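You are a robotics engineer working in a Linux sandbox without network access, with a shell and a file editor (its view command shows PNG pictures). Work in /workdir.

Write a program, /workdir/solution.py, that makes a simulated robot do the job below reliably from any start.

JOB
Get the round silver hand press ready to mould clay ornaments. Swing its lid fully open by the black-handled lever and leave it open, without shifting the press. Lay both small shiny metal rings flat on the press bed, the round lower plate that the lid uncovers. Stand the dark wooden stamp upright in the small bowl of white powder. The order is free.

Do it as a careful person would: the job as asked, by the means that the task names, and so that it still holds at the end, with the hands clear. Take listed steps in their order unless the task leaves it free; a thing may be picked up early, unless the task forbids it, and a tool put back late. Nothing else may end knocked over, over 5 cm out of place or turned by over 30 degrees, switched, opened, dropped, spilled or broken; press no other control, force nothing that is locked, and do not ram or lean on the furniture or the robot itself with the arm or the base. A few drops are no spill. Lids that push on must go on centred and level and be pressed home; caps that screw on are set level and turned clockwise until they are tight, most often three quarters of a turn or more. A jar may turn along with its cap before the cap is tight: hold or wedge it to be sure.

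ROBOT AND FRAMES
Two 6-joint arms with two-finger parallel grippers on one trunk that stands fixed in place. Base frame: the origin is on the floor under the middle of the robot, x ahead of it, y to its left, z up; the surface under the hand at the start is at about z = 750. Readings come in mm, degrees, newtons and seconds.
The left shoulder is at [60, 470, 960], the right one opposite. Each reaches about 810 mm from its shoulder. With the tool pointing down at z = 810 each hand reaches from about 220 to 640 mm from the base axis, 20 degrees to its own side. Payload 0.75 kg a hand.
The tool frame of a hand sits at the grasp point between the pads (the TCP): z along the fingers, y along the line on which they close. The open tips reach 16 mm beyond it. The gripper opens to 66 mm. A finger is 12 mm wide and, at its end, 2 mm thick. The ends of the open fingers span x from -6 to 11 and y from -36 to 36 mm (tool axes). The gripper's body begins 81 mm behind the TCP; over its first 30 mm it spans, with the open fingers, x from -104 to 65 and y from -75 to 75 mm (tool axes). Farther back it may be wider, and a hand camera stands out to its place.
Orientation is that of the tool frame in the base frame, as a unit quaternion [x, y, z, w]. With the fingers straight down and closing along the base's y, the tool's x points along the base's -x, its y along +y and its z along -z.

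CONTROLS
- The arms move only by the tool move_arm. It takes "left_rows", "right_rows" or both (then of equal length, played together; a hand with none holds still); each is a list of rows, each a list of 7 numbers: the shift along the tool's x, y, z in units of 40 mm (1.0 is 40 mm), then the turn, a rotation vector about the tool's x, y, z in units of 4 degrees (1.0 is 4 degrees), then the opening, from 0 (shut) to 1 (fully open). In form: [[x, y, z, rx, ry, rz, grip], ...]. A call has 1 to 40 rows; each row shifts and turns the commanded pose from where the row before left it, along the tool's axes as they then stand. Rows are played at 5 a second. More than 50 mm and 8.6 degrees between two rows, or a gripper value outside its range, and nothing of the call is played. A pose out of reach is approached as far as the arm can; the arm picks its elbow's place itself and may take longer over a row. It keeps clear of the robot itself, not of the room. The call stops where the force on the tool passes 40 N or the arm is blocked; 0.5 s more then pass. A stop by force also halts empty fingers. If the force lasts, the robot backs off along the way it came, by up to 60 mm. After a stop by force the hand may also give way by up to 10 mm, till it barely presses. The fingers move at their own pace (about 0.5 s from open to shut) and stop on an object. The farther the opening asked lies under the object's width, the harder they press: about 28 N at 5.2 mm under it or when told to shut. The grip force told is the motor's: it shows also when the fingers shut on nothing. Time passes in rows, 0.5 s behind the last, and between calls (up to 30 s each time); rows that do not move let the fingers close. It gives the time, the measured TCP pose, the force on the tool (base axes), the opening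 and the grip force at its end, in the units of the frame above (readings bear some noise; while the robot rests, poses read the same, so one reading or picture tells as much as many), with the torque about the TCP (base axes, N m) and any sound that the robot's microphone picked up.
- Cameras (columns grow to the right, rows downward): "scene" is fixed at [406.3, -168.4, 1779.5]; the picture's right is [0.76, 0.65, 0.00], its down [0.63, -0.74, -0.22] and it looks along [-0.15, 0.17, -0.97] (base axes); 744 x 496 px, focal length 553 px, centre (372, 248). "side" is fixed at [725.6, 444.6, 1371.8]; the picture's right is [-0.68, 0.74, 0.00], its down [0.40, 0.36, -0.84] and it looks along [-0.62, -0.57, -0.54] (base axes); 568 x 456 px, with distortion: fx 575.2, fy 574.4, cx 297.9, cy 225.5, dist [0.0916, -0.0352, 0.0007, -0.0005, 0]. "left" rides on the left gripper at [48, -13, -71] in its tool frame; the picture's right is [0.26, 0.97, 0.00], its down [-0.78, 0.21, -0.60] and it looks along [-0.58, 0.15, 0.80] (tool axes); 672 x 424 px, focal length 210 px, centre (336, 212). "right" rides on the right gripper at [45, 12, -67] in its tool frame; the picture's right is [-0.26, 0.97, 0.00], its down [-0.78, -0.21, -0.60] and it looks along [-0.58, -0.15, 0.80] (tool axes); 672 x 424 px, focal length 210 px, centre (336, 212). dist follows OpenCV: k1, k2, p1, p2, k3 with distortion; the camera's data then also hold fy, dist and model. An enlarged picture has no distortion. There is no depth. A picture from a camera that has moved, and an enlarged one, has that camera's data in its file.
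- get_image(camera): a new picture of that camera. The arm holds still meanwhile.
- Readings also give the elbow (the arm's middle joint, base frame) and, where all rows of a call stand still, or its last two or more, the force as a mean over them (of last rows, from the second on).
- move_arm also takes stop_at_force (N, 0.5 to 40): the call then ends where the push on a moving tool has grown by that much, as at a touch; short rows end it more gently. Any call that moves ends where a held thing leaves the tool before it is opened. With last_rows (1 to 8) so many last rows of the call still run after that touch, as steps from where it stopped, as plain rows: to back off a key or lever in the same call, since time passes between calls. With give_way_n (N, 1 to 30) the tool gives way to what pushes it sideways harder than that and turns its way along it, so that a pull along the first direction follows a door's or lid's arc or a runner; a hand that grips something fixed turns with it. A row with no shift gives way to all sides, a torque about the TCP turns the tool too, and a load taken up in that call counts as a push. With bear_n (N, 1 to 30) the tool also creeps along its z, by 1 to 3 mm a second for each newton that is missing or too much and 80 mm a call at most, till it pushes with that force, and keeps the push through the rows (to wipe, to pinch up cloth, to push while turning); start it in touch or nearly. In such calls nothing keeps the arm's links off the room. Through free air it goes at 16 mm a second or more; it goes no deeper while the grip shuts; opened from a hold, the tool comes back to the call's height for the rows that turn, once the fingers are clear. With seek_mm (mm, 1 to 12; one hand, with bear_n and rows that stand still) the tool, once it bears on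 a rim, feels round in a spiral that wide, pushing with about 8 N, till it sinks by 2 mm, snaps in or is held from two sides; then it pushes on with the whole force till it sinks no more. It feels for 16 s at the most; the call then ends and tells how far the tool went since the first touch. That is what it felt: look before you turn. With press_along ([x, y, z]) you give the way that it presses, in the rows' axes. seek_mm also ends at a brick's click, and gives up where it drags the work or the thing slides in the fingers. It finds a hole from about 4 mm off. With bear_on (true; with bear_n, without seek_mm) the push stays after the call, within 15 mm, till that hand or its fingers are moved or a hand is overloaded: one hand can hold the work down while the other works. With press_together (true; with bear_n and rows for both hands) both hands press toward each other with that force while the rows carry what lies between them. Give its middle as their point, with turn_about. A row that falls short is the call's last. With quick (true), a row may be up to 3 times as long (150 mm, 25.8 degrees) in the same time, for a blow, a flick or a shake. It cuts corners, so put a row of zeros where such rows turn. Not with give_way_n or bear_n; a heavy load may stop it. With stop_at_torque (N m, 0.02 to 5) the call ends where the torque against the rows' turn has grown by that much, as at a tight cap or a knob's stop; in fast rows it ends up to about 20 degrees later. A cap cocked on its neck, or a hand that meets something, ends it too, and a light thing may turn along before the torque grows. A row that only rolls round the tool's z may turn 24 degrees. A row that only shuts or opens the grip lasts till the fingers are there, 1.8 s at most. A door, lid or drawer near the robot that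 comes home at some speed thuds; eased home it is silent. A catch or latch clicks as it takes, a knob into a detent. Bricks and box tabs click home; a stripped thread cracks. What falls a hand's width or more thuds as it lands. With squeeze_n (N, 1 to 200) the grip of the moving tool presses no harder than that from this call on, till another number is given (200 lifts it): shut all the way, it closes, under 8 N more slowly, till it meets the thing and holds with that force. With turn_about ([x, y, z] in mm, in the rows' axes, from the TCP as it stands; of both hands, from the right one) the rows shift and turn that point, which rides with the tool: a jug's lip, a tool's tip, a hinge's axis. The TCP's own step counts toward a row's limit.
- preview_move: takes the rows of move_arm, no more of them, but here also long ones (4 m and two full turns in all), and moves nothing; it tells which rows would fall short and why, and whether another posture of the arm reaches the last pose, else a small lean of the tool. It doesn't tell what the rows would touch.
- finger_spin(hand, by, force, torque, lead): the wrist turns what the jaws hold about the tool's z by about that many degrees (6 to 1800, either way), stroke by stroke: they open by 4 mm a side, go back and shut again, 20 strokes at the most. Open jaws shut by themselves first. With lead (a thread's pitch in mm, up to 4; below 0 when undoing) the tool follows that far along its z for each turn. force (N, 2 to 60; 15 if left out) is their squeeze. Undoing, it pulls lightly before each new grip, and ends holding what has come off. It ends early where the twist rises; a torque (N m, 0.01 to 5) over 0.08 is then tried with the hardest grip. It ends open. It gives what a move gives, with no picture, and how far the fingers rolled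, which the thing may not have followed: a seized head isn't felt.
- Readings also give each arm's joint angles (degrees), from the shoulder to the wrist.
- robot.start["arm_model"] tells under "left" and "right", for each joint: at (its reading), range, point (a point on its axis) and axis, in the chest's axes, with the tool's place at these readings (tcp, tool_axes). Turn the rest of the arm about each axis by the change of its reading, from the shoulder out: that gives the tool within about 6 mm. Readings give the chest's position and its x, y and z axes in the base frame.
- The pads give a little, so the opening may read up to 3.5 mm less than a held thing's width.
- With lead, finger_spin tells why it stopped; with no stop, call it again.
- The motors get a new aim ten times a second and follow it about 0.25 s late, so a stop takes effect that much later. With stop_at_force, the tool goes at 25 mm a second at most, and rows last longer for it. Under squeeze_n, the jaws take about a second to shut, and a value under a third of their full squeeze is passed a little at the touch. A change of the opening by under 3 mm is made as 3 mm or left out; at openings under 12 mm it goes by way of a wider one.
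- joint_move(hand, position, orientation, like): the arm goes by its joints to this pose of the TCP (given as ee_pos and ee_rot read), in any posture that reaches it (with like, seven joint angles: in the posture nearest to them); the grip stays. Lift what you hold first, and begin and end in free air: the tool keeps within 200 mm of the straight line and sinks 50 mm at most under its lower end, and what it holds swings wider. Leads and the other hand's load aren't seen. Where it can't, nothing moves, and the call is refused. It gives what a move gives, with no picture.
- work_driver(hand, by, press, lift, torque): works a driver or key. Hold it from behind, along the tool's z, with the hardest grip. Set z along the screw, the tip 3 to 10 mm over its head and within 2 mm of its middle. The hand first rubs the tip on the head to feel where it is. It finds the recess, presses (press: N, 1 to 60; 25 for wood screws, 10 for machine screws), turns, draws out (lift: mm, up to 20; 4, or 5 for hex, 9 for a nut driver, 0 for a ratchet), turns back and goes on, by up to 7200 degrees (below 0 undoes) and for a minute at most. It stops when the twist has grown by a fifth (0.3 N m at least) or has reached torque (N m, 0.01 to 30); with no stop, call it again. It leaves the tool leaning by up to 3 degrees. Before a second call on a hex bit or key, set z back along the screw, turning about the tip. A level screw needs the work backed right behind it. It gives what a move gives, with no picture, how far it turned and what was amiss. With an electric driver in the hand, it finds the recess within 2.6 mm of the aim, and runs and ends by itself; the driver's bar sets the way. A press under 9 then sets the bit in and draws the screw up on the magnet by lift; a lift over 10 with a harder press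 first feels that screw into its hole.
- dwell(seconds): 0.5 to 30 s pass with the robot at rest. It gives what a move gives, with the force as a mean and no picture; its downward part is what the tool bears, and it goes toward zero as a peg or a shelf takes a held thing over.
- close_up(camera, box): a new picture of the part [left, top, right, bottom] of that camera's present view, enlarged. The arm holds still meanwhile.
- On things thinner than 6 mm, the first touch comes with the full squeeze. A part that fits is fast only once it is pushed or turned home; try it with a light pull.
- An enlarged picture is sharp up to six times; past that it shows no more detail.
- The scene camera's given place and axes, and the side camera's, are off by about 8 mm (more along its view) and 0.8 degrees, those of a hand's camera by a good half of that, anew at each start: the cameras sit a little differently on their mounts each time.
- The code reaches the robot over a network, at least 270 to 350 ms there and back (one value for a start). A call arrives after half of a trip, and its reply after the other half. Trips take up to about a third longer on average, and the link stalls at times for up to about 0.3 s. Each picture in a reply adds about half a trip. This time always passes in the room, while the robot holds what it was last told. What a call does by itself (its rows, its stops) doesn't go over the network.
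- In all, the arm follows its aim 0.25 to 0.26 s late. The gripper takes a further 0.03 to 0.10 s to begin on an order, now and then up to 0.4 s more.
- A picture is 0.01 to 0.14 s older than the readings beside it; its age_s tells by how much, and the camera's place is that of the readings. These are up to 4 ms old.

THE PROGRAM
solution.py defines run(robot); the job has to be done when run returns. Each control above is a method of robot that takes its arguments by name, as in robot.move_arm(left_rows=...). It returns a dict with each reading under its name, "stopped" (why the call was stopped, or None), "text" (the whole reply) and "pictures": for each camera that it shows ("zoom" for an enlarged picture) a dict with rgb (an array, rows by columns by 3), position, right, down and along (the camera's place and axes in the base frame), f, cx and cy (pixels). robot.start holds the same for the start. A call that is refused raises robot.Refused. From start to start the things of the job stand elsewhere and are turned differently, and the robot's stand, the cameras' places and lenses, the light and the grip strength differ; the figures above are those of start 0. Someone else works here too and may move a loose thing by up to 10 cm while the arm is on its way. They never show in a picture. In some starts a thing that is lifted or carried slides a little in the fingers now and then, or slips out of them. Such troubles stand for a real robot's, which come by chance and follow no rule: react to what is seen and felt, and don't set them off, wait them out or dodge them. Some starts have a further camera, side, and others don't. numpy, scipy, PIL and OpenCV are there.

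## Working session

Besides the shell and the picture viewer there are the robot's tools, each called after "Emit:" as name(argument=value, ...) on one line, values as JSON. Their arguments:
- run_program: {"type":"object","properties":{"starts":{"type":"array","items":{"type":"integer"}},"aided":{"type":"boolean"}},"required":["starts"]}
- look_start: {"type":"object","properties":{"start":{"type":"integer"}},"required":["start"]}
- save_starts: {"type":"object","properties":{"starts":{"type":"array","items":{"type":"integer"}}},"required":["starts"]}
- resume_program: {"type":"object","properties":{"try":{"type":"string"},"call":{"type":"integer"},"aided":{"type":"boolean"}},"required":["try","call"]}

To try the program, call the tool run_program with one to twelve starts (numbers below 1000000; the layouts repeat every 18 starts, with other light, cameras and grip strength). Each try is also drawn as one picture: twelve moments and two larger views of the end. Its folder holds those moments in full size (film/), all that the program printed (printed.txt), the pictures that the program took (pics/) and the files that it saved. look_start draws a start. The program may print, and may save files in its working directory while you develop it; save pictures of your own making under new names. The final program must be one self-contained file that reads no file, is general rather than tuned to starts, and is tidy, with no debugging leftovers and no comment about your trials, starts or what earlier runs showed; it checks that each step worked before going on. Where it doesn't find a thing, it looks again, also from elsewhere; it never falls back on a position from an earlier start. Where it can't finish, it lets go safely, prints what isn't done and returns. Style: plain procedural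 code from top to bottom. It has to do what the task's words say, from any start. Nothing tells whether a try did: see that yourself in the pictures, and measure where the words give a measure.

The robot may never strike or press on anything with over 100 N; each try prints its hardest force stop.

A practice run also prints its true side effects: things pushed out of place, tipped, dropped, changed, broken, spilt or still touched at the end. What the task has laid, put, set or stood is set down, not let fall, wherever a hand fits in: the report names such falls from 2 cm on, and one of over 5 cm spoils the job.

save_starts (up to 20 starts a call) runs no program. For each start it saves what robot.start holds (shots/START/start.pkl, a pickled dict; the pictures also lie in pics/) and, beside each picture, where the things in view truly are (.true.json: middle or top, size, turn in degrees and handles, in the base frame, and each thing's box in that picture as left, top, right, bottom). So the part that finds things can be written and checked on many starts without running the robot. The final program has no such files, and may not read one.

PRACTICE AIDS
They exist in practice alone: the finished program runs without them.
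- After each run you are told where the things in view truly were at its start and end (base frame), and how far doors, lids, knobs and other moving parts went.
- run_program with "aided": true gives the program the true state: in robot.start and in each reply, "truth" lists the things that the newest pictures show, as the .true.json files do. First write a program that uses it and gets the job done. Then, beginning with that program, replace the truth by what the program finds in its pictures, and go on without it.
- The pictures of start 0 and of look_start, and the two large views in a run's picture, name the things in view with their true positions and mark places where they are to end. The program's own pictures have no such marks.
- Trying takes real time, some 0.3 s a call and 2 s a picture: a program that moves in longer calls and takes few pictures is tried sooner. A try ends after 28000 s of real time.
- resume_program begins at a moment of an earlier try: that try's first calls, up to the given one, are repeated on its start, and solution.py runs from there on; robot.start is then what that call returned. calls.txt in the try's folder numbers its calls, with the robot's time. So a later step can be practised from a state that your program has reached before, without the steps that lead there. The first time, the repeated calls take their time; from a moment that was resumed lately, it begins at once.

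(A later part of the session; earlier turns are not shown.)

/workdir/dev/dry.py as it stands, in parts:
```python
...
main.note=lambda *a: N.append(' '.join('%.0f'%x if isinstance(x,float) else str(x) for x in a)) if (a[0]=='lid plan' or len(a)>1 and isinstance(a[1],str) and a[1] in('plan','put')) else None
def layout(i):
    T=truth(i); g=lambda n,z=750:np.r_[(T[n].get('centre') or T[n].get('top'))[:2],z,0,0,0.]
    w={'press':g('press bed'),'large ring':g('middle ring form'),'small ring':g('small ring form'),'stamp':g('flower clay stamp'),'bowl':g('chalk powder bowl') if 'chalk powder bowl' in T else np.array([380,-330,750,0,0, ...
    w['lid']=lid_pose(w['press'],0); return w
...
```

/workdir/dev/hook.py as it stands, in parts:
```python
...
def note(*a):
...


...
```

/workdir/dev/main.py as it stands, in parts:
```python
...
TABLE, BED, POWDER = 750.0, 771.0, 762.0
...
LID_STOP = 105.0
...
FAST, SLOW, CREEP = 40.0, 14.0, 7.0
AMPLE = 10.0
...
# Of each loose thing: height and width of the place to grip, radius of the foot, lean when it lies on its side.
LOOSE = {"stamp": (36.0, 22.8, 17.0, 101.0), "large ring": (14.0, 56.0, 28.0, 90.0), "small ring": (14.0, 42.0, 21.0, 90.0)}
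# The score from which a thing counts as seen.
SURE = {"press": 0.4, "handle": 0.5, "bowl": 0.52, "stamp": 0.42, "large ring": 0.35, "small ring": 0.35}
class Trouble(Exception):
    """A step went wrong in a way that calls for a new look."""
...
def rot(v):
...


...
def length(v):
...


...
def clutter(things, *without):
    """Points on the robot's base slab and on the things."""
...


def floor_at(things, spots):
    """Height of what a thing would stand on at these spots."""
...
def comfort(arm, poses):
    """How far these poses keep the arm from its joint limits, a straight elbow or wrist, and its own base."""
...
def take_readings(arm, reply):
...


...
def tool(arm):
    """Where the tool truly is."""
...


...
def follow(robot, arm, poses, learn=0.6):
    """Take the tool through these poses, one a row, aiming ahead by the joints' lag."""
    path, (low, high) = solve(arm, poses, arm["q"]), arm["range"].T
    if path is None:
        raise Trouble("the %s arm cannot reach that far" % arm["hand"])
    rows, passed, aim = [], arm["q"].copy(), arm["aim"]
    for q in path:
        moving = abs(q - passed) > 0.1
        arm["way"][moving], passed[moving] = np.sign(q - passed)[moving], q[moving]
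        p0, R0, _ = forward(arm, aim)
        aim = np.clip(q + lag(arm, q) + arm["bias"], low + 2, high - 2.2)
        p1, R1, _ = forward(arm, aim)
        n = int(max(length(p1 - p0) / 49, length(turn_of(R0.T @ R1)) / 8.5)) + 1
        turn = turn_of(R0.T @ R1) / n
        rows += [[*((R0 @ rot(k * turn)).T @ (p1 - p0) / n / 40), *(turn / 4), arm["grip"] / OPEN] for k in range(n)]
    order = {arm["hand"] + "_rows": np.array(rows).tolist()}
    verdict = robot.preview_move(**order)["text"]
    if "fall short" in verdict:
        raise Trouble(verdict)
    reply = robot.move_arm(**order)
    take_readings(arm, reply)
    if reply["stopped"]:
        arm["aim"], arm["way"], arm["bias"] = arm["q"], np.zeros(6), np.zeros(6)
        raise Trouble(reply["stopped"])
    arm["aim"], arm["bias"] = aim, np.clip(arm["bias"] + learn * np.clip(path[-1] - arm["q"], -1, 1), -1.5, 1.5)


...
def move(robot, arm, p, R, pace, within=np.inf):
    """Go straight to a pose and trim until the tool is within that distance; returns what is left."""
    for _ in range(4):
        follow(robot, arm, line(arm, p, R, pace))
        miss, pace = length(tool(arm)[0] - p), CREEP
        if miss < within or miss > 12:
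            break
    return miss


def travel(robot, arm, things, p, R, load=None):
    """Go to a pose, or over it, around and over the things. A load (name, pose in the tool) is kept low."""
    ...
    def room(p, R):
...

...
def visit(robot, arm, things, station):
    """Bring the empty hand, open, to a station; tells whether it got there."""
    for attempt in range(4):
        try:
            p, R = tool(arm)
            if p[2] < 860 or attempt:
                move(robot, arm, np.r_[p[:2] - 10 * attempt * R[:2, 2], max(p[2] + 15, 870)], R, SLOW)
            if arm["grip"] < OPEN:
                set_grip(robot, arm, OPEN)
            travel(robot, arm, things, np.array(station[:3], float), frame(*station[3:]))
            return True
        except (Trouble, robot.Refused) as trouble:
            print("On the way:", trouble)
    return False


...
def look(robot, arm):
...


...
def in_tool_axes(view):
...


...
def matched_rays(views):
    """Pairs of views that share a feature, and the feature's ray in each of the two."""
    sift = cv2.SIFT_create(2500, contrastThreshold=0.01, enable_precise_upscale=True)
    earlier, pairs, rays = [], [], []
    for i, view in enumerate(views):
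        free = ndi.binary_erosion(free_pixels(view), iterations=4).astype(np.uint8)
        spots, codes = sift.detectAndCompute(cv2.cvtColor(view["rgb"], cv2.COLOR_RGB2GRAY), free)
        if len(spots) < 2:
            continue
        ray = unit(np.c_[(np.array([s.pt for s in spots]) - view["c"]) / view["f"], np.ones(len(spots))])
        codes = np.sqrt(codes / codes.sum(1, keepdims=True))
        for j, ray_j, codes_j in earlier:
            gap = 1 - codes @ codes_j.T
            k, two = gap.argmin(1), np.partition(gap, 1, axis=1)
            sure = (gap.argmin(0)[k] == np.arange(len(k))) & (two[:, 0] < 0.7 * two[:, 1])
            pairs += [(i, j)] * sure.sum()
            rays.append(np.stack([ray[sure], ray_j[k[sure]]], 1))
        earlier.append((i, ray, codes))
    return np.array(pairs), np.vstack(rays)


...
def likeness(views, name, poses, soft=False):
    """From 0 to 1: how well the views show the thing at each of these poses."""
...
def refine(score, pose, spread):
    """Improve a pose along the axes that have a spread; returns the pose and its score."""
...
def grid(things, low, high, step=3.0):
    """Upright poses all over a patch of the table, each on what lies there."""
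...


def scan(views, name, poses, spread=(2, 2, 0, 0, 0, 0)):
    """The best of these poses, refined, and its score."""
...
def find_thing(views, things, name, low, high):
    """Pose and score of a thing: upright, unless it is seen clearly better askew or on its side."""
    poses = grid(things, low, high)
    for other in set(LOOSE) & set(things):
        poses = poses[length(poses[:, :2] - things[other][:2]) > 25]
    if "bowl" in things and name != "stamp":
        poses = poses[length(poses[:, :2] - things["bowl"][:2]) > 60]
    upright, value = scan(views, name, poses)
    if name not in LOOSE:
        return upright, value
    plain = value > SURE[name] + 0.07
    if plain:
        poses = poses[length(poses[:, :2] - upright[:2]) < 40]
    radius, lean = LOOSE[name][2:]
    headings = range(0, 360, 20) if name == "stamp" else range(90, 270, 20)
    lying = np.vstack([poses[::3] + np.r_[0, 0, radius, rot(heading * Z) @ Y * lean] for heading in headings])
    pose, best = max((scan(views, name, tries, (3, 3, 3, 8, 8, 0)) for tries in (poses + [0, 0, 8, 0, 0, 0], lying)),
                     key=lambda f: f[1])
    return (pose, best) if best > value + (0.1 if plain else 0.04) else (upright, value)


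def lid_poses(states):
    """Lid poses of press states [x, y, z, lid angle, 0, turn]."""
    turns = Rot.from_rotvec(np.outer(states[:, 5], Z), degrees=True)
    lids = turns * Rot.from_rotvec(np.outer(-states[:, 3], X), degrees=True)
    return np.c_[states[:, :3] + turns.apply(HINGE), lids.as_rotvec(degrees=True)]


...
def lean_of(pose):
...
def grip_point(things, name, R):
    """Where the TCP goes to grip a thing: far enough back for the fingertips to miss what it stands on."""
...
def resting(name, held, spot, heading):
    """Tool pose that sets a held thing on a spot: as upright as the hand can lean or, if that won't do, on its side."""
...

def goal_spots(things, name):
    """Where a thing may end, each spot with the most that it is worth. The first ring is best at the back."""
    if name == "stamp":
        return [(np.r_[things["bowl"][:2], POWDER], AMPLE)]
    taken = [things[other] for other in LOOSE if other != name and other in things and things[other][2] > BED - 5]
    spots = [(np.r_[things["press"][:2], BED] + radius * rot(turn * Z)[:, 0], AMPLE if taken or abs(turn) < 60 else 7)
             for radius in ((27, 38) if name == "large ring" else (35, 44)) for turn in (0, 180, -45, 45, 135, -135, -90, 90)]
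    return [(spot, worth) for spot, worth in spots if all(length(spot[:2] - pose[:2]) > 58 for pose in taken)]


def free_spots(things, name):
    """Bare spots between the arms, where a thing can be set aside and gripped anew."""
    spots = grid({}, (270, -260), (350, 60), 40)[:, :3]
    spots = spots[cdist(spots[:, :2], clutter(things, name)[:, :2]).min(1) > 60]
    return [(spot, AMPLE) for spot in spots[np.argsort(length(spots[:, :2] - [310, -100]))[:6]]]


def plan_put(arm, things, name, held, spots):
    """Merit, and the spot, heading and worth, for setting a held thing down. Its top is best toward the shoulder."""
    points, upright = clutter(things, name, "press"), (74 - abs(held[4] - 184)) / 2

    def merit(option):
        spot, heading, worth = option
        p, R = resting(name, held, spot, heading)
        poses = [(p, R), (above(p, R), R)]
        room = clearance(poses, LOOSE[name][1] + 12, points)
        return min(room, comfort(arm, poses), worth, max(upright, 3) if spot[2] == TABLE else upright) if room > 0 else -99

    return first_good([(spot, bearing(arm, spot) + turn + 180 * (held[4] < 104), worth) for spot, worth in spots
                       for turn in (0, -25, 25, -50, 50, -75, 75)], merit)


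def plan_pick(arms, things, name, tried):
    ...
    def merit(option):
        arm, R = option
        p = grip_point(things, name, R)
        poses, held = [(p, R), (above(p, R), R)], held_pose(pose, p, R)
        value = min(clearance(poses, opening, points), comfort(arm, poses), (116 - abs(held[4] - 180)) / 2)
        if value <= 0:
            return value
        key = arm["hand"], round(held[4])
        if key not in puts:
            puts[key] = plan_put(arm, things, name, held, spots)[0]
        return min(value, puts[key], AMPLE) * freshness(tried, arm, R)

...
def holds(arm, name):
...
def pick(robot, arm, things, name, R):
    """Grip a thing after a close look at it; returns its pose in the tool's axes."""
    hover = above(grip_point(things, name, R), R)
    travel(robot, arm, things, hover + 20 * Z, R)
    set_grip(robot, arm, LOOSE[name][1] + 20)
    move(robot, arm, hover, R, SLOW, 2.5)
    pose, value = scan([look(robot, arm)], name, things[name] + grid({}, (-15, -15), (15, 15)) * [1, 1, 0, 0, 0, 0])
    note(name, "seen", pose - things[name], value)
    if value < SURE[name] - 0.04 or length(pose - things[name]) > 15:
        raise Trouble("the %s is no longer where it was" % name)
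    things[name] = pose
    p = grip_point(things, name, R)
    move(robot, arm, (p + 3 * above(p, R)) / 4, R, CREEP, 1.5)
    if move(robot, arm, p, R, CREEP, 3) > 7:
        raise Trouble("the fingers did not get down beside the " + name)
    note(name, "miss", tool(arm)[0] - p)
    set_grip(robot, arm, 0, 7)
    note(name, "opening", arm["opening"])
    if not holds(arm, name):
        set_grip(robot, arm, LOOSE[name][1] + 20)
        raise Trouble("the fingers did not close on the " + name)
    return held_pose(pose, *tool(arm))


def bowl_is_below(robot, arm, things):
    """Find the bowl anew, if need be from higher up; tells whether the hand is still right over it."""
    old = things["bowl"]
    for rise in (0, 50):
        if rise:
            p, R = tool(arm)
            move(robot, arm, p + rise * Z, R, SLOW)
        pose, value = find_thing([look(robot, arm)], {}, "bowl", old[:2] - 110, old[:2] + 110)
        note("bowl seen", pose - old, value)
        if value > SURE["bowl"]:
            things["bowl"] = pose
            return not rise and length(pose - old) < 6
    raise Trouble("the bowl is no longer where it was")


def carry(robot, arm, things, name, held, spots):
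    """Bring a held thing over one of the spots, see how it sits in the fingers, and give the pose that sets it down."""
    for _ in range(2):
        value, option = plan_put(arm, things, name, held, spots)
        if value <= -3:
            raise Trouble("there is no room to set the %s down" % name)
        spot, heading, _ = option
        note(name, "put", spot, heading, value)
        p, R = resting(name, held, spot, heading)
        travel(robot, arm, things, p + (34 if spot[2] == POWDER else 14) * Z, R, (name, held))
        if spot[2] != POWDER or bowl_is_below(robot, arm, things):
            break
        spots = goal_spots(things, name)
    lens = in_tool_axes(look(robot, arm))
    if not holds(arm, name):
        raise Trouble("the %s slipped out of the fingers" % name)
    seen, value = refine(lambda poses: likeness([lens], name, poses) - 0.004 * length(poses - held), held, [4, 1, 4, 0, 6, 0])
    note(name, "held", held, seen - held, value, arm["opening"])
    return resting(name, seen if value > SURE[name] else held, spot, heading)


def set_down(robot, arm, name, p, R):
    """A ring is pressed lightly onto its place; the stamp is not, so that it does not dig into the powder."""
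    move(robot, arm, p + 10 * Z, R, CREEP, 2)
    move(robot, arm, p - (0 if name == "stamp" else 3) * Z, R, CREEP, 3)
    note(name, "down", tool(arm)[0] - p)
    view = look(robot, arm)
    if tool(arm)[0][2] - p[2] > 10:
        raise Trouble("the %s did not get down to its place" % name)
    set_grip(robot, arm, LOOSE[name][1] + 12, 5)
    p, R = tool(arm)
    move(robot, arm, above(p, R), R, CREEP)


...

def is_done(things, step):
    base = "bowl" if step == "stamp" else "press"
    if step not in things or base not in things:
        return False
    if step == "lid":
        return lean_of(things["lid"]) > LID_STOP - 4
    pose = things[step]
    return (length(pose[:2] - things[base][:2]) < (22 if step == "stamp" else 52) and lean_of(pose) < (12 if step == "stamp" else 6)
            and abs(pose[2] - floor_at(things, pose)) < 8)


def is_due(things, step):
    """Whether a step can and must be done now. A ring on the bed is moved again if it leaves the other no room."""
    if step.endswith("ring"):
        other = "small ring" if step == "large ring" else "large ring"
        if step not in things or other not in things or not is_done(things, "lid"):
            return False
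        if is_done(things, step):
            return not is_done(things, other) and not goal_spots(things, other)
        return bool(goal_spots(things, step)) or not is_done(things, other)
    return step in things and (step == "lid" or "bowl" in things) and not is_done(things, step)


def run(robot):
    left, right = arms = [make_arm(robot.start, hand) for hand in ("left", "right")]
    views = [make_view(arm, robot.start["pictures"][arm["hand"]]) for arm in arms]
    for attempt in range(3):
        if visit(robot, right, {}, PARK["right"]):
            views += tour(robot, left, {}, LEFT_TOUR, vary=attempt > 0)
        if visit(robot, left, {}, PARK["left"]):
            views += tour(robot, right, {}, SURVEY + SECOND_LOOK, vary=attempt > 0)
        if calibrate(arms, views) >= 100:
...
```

```bash
cd /workdir; cp dev/main.py dev/main_v5.py; python - <<'EOF'
s = open('dev/main.py').read()
def rep(a, b):
    global s
    assert s.count(a) == 1, (s.count(a), a)
    s = s.replace(a, b)
def between(a, b, new):
    global s
    i = s.index(a); j = s.index(b, i)
    s = s[:i] + new + s[j:]
between('    order = {arm["hand"] + "_rows": np.array(rows).tolist()}', '    arm["aim"], arm["bias"] = aim,', '''    for part in np.array_split(rows, (len(rows) + 39) // 40):
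        order = {arm["hand"] + "_rows": part.tolist()}
        verdict = robot.preview_move(**order)["text"]
        if "fall short" in verdict:
            raise Trouble(verdict)
        reply = robot.move_arm(**order)
        take_readings(arm, reply)
        arm["aim"] = arm["q"]
        if reply["stopped"]:
            arm["way"], arm["bias"] = np.zeros(6), np.zeros(6)
            raise Trouble(reply["stopped"])
''')
between('def bowl_is_below(', 'def set_down(', '''def carry(robot, arm, things, name, held, spots):
    """Bring a held thing over one of the spots, see how it sits in the fingers, and give the pose that sets it down."""
    value, option = plan_put(arm, things, name, held, spots)
    if value <= -3:
        raise Trouble("there is no room to set the %s down" % name)
    spot, heading, _ = option
    note(name, "put", spot, heading, value)
    p, R = resting(name, held, spot, heading)
    travel(robot, arm, things, p + (34 if spot[2] == POWDER else 14) * Z, R, (name, held))
    if not holds(arm, name):
        raise Trouble("the %s slipped out of the fingers" % name)
    view = look(robot, arm)
    if spot[2] == POWDER:
        spot = np.r_[confirm(view, things, "bowl")[:2], POWDER]
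    lens = in_tool_axes(view)
    seen, value = refine(lambda poses: likeness([lens], name, poses) - 0.004 * length(poses - held), held, [4, 1, 4, 0, 6, 0])
    note(name, "held", held, seen - held, value, arm["opening"])
    return resting(name, seen if value > 1.15 * SURE[name] else held, spot, heading)


''')
between('    pose, value = scan([look(robot, arm)], name, things[name] + grid', '    p = grip_point(things, name, R)\n    move(robot, arm, (p + 3', '''    pose = confirm(look(robot, arm), things, name)
''')
rep('''def lid_poses(states):''', '''def confirm(view, things, name):
    """Update a thing's pose from a close look, provided that it is still about there."""
    pose, value = scan([view], name, things[name] + grid({}, (-15, -15), (15, 15)) * [1, 1, 0, 0, 0, 0])
    note(name, "seen", pose - things[name], value)
    if value < 0.87 * SURE[name] or length(pose - things[name]) > 15:
        raise Trouble("the %s is no longer where it was" % name)
    things[name] = pose
    return pose


def lid_poses(states):''')
rep('plain = value > SURE[name] + 0.07', 'plain = value > 1.2 * SURE[name]')
rep('''    points, upright = clutter(things, name, "press"), (74 - abs(held[4] - 184)) / 2
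''', '''    points, askew = clutter(things, name, "press"), abs(held[4] - 184)
''')
rep('''        return min(room, comfort(arm, poses), worth, max(upright, 3) if spot[2] == TABLE else upright) if room > 0 else -99
''', '''        ease = (130 - askew) / 10 if spot[2] == TABLE else 59 - askew
        return min(room, comfort(arm, poses), worth, ease) if min(room, ease) > 0 else -99
''')
open('dev/main.py','w').write(s)
EOF
cd dev; (OMP_NUM_THREADS=1 timeout 550 python dry2.py 0 25 > o0.txt 2>&1 & OMP_NUM_THREADS=1 timeout 550 python dry2.py 1 25 > o1.txt 2>&1; wait); cat o0.txt o1.txt | grep -v "^OK" | cut -c1-210; grep stamp o0.txt | cut -c1-200 | head -8
```

```text
BAD 2 stamp [ 355. -200.] 199 press [410.  90.] bowl [ 316. -291.] ['!!no hand has the reach and the '] 1s
24 25
BAD 13 stamp [ 239. -293.] 92 press [410. -10.] bowl [ 380. -330.] ['!!no hand has the reach and the '] 1s
24 25
OK  9 stamp [ 302. -232.] 224 press [410. -10.] bowl [ 301. -371.] ['r l101', 'r l0', 'r l0'] 5s
OK  0 stamp [ 258. -299.] 146 press [410.  40.] bowl [ 317. -297.] ['r l101', 'l l0', 'r l0'] 4s
OK  17 stamp [ 342. -362.] 242 press [460. -10.] bowl [ 441. -247.] ['r l0', 'r l0'] 3s
OK  16 stamp [ 410. -458.] 226 press [410. -10.] bowl [ 394. -391.] ['r l0', 'r l0'] 3s
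OK  3 stamp [ 340. -280.] 5 press [460. -10.] bowl [ 395. -379.] ['r l0', 'r l0'] 2s
BAD 2 stamp [ 355. -200.] 199 press [410.  90.] bowl [ 316. -291.] ['!!no hand has the reach and the '] 1s
OK  2 stamp [ 358. -231.] 99 press [410.  90.] bowl [ 316. -291.] ['r l0', 'r l0'] 2s
OK  12 stamp [ 319. -188.] 23 press [460.  40.] bowl [ 366. -291.] ['r l0', 'r l0'] 2s
```

```bash
cd /workdir; python - <<'EOF'
s = open('dev/main.py').read()
def rep(a, b):
    global s
    assert s.count(a) == 1, (s.count(a), a)
    s = s.replace(a, b)
def between(a, b, new):
    global s
    i = s.index(a); j = s.index(b, i)
    s = s[:i] + new + s[j:]
rep('arm["opening"])\n            view = look(robot, arm)\n', 'arm["opening"])\n            note_look(robot, arm)\n')
rep('R, SLOW)\n        view = look(robot, arm)\n', 'R, SLOW)\n        note_look(robot, arm)\n')
rep('tool(arm)[0] - p)\n    view = look(robot, arm)\n', 'tool(arm)[0] - p)\n    note_look(robot, arm)\n')
rep('earlier, pairs, rays = [], [], []', 'earlier, pairs, rays = [], [], [np.zeros((0, 2, 3))]')
rep('return np.array(pairs), np.vstack(rays)', 'return np.array(pairs, int).reshape(-1, 2), np.vstack(rays)')
between('def goal_spots(', 'def free_spots(', '''def goal_spots(things, name):
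    """Where a thing may end, each spot with the most that it is worth. The first ring is best at the back."""
    if name == "stamp":
        return [(np.r_[things["bowl"][:2], POWDER], AMPLE)]
    taken = [pose for other, pose in things.items() if other in LOOSE and other != name and pose[2] > BED - 5]
    spots = []
    for radius in (26, 32, 38) if name == "large ring" else (34, 37, 40, 43):
        for turn in (0, 180, -45, 45, 135, -135, -90, 90):
            spot = np.r_[things["press"][:2], BED] + radius * rot(turn * Z)[:, 0]
            if all(length(spot[:2] - pose[:2]) > 58 for pose in taken):
                spots.append((spot, AMPLE if taken or abs(turn) < 60 else 7))
    return spots


''')
between('def is_done(', 'def run(robot)', '''def is_done(things, step):
    base, reach, lean = ("bowl", 22, 12) if step == "stamp" else ("press", 50, 6)
    if step not in things or base not in things:
        return False
    pose = things[step]
    if step == "lid":
        return lean_of(pose) > LID_STOP - 4
    return length(pose[:2] - things[base][:2]) < reach and lean_of(pose) < lean and abs(pose[2] - floor_at(things, pose)) < 8


def is_due(things, step):
    """Whether a step can and must be done now. A ring on the bed is moved again if it leaves the other no room."""
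    if step not in things or "press" not in things:
        return False
    if step in ("lid", "stamp"):
        return (step == "lid" or "bowl" in things) and not is_done(things, step)
    other = "small ring" if step == "large ring" else "large ring"
    if other not in things or not is_done(things, "lid"):
        return False
    if is_done(things, step):
        return not is_done(things, other) and not goal_spots(things, other)
    return bool(goal_spots(things, step)) or not is_done(things, other)


''')
open('dev/main.py','w').write(s)
h=open('dev/hook.py').read()
if 'note_look' not in h:
    open('dev/hook.py','w').write(h+"\n\n\nnote_look = look\n")
d=open('dev/dry.py').read()
if 'note_look' not in d:
    open('dev/dry.py','w').write(d.replace("def layout(i):","main.note_look=lambda *a:None\ndef layout(i):"))
EOF
awk 'length>120{print FILENAME": "FNR": "length}' dev/main.py | wc -l; grep -v '^\s*note' dev/main.py | awk 'length>120{print FNR": "$0}'; cd dev; (OMP_NUM_THREADS=1 python dry.py 0 1 2 3 4 5 6 7 8 > o0.txt 2>&1 & OMP_NUM_THREADS=1 python dry.py 9 10 11 12 13 14 15 16 17 > o1.txt 2>&1; wait); cat o0.txt o1.txt | sed 's/||.*cpu/cpu/; s/; survey.*dq [0-9]*//; s/  */ /g' | grep -v -E "^ (lid|stamp)" | cut -c1-110 | awk '/^[0-9]/{printf "\n%s",$0;next}{printf " ;%s",$0}' | sed 's/large ring/L/g; s/small ring/S/g; s/plan //g; s/\[[^]]*\] | put//g'; grep -c '!!!' o0.txt o1.txt
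```

```text
20
44: LOOSE = {"stamp": (36.0, 22.8, 17.0, 101.0), "large ring": (14.0, 56.0, 28.0, 90.0), "small ring": (14.0, 42.0, 21.0, 90.0)}
118:                     flanks((17, 2), (17, 11), (7, 17), (11.5, 38), (8, 47))], [circle(17, 0, 12), circle(11.5, 38, 12)], RED,
124:                  [circle(55, 2, 24, -95), circle(25, 6, 12, -95), circle(26, 10, 12), stretch([0, 0, 25], [0, -280, 32], 28)],
125:                  BLACK, [[9 * np.cos(a), y, 27 + 9 * np.sin(a)] for y in (-208, -230, -251, -272) for a in np.arange(8) * np.pi / 4]),
133:     return np.vstack([SLAB] + [placed(SHAPES[name]["bulk"], pose) for name, pose in things.items() if name not in without])
189:     for x0, x1, thick, z0, z1 in ((-7, 9, 5, 8, 17), (-11, 11, 10, -3, 8), (-15, 13, 15, -14, -3), (-22, 17, 23, -30, -14),
204:     return min(2 * (np.minimum(path - low, high - path).min() - 3), (path[:, 2].min() - 48) / 1.4, (path[:, 4].min() - 4) / 1.5,
332:         lifts = [first_good(range(0, 90, 4), lambda h: room(spot + h * Z, axes) - h / 50 * (room(spot + h * Z, axes) < margin),
396:         stations = stations + np.random.default_rng().uniform([-20, -40, 10, -15, -5], [20, 40, 30, 15, 5], (len(stations), 5))
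430:         outer, inner = [ndi.map_coordinates(image, (uv + d).T[::-1], order=1, mode="nearest") for d in (across, -across)]
536:             a, c, t = [cv2.GaussianBlur(m.sum(2), (0, 0), blur) for m in (gx * gx - gy * gy, 2 * gx * gy, gx * gx + gy * gy)]
546:     return maps[np.clip(uv[..., 1], 0, maps.shape[0] - 1).astype(int), np.clip(uv[..., 0], 0, maps.shape[1] - 1).astype(int)]
589:     poses = np.stack(np.meshgrid(*[np.arange(a, b + 1, step) for a, b in zip(low, high)], 0, 0, 0, 0), -1).reshape(-1, 6)
596:     values = np.concatenate([likeness(views, name, part, True) for part in np.array_split(poses, len(poses) // 20000 + 1)])
717:         return min(comfort(arm, poses), clearance([(p, R), (p - 45 * R[:, 2], R)], 40, points), AMPLE) * freshness(tried, arm, R)
851:         options = [(arm, frame(np.degrees(np.arctan2(axis[1], axis[0])) + turn, tilt)) for turn in (0, 180, -15, 15, 165, 195)
911:     seen, value = refine(lambda poses: likeness([lens], name, poses) - 0.004 * length(poses - held), held, [4, 1, 4, 0, 6, 0])
953:     return length(pose[:2] - things[base][:2]) < reach and lean_of(pose) < lean and abs(pose[2] - floor_at(things, pose)) < 8
995:                 arm, *plan = plan_lid(arms, things, tried[step]) if step == "lid" else plan_pick((right, left), things, step, tried[step])

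0 ; L left 10 -130 12  [436. 40. 771.] -49 10 cpu 0.8  ; S left 10 -102 12  [376. 40. 771.] -29 10 cpu 0.3 
1 ; L left 10 -144 12  [436. 90. 771.] -45 10 cpu 1.1  ; S right 10 151 22  [384. 64. 771.] 59 10 cpu 0.5 
2 ; L left 10 -129 12  [436. 90. 771.] -45 10 cpu 1.1  ; S left 10 -146 12  [376. 90. 771.] -25 10 cpu 0.5 
3 ; L right 10 13 22  [478. -28. 771.] 47 10 cpu 0.7  ; S left 10 -62 12  [432. 18. 771.] -26 10 cpu 0.4 
4 ; L right 10 123 22  [428. 22. 771.] 53 10 cpu 0.8  ; S left 10 -65 12  [386. 64. 771.] -26 10 cpu 0.5 
5 ; L right 10 82 12  [428. -28. 771.] 50 10 cpu 0.2  ; S left 8 -25 2  [380. 20. 771.] -55 10 cpu 0.9 
6 ; L right 10 7 30  [478. 22. 771.] 50 10 cpu 2.7  ; S left 10 -61 12  [436. 64. 771.] -22 10 cpu 0.4 
7 ; L right 10 139 22  [436. -10. 771.] 51 10 cpu 0.3  ; S right 10 61 12  [376. -10. 771.] 31 10 cpu 0.1 
8 ; L left 10 -68 12  [436. 90. 771.] -45 10 cpu 1.1  ; S left 10 -99 12  [376. 90. 771.] -25 10 cpu 0.3 
9 ; L right 8 139 22  [436. -10. 771.] 51 10 cpu 1.0  ; S right 10 61 12  [376. -10. 771.] 31 10 cpu 0.1 
10 ; L right 7 13 30  [437. 67. 771.] 55 7 cpu 4.8  ; S left 10 -63 12  [486. 116. 771.] 10 10 cpu 0.7 
11 ; L right 10 100 22  [428. 22. 771.] 53 10 cpu 0.8  ; S left 10 -149 22  [373. 40. 771.] -54 10 cpu 0.7 
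12 ; L left 10 -65 12  [478. 58. 771.] -45 10 cpu 1.1  ; S left 10 -57 12  [423. 40. 771.] 0 10 cpu 0.4 
13 ; L right 10 95 12  [428. -28. 771.] 50 10 cpu 0.2  ; S left 10 -146 12  [386. 14. 771.] -79 10 cpu 0.5 
14 ; L left 10 -64 12  [486. 90. 771.] -42 10 cpu 1.2  ; S left 10 -55 12  [426. 90. 771.] -21 10 cpu 0.2 
15 ; L right 10 80 22  [428. 22. 771.] 53 10 cpu 0.8  ; S left 10 -128 12  [386. 64. 771.] -26 10 cpu 0.5 
16 ; L right 10 83 12  [428. -28. 771.] 50 10 cpu 0.2  ; S right 10 150 12  [373. -10. 771.] 6 10 cpu 0.3 
17 ; L right 10 -2 22  [478. -28. 771.] 47 10 cpu 0.8  ; S left 10 -36 12  [432. 18. 771.] -26 10 cpu 0.7 o0.txt:0
o1.txt:0
```

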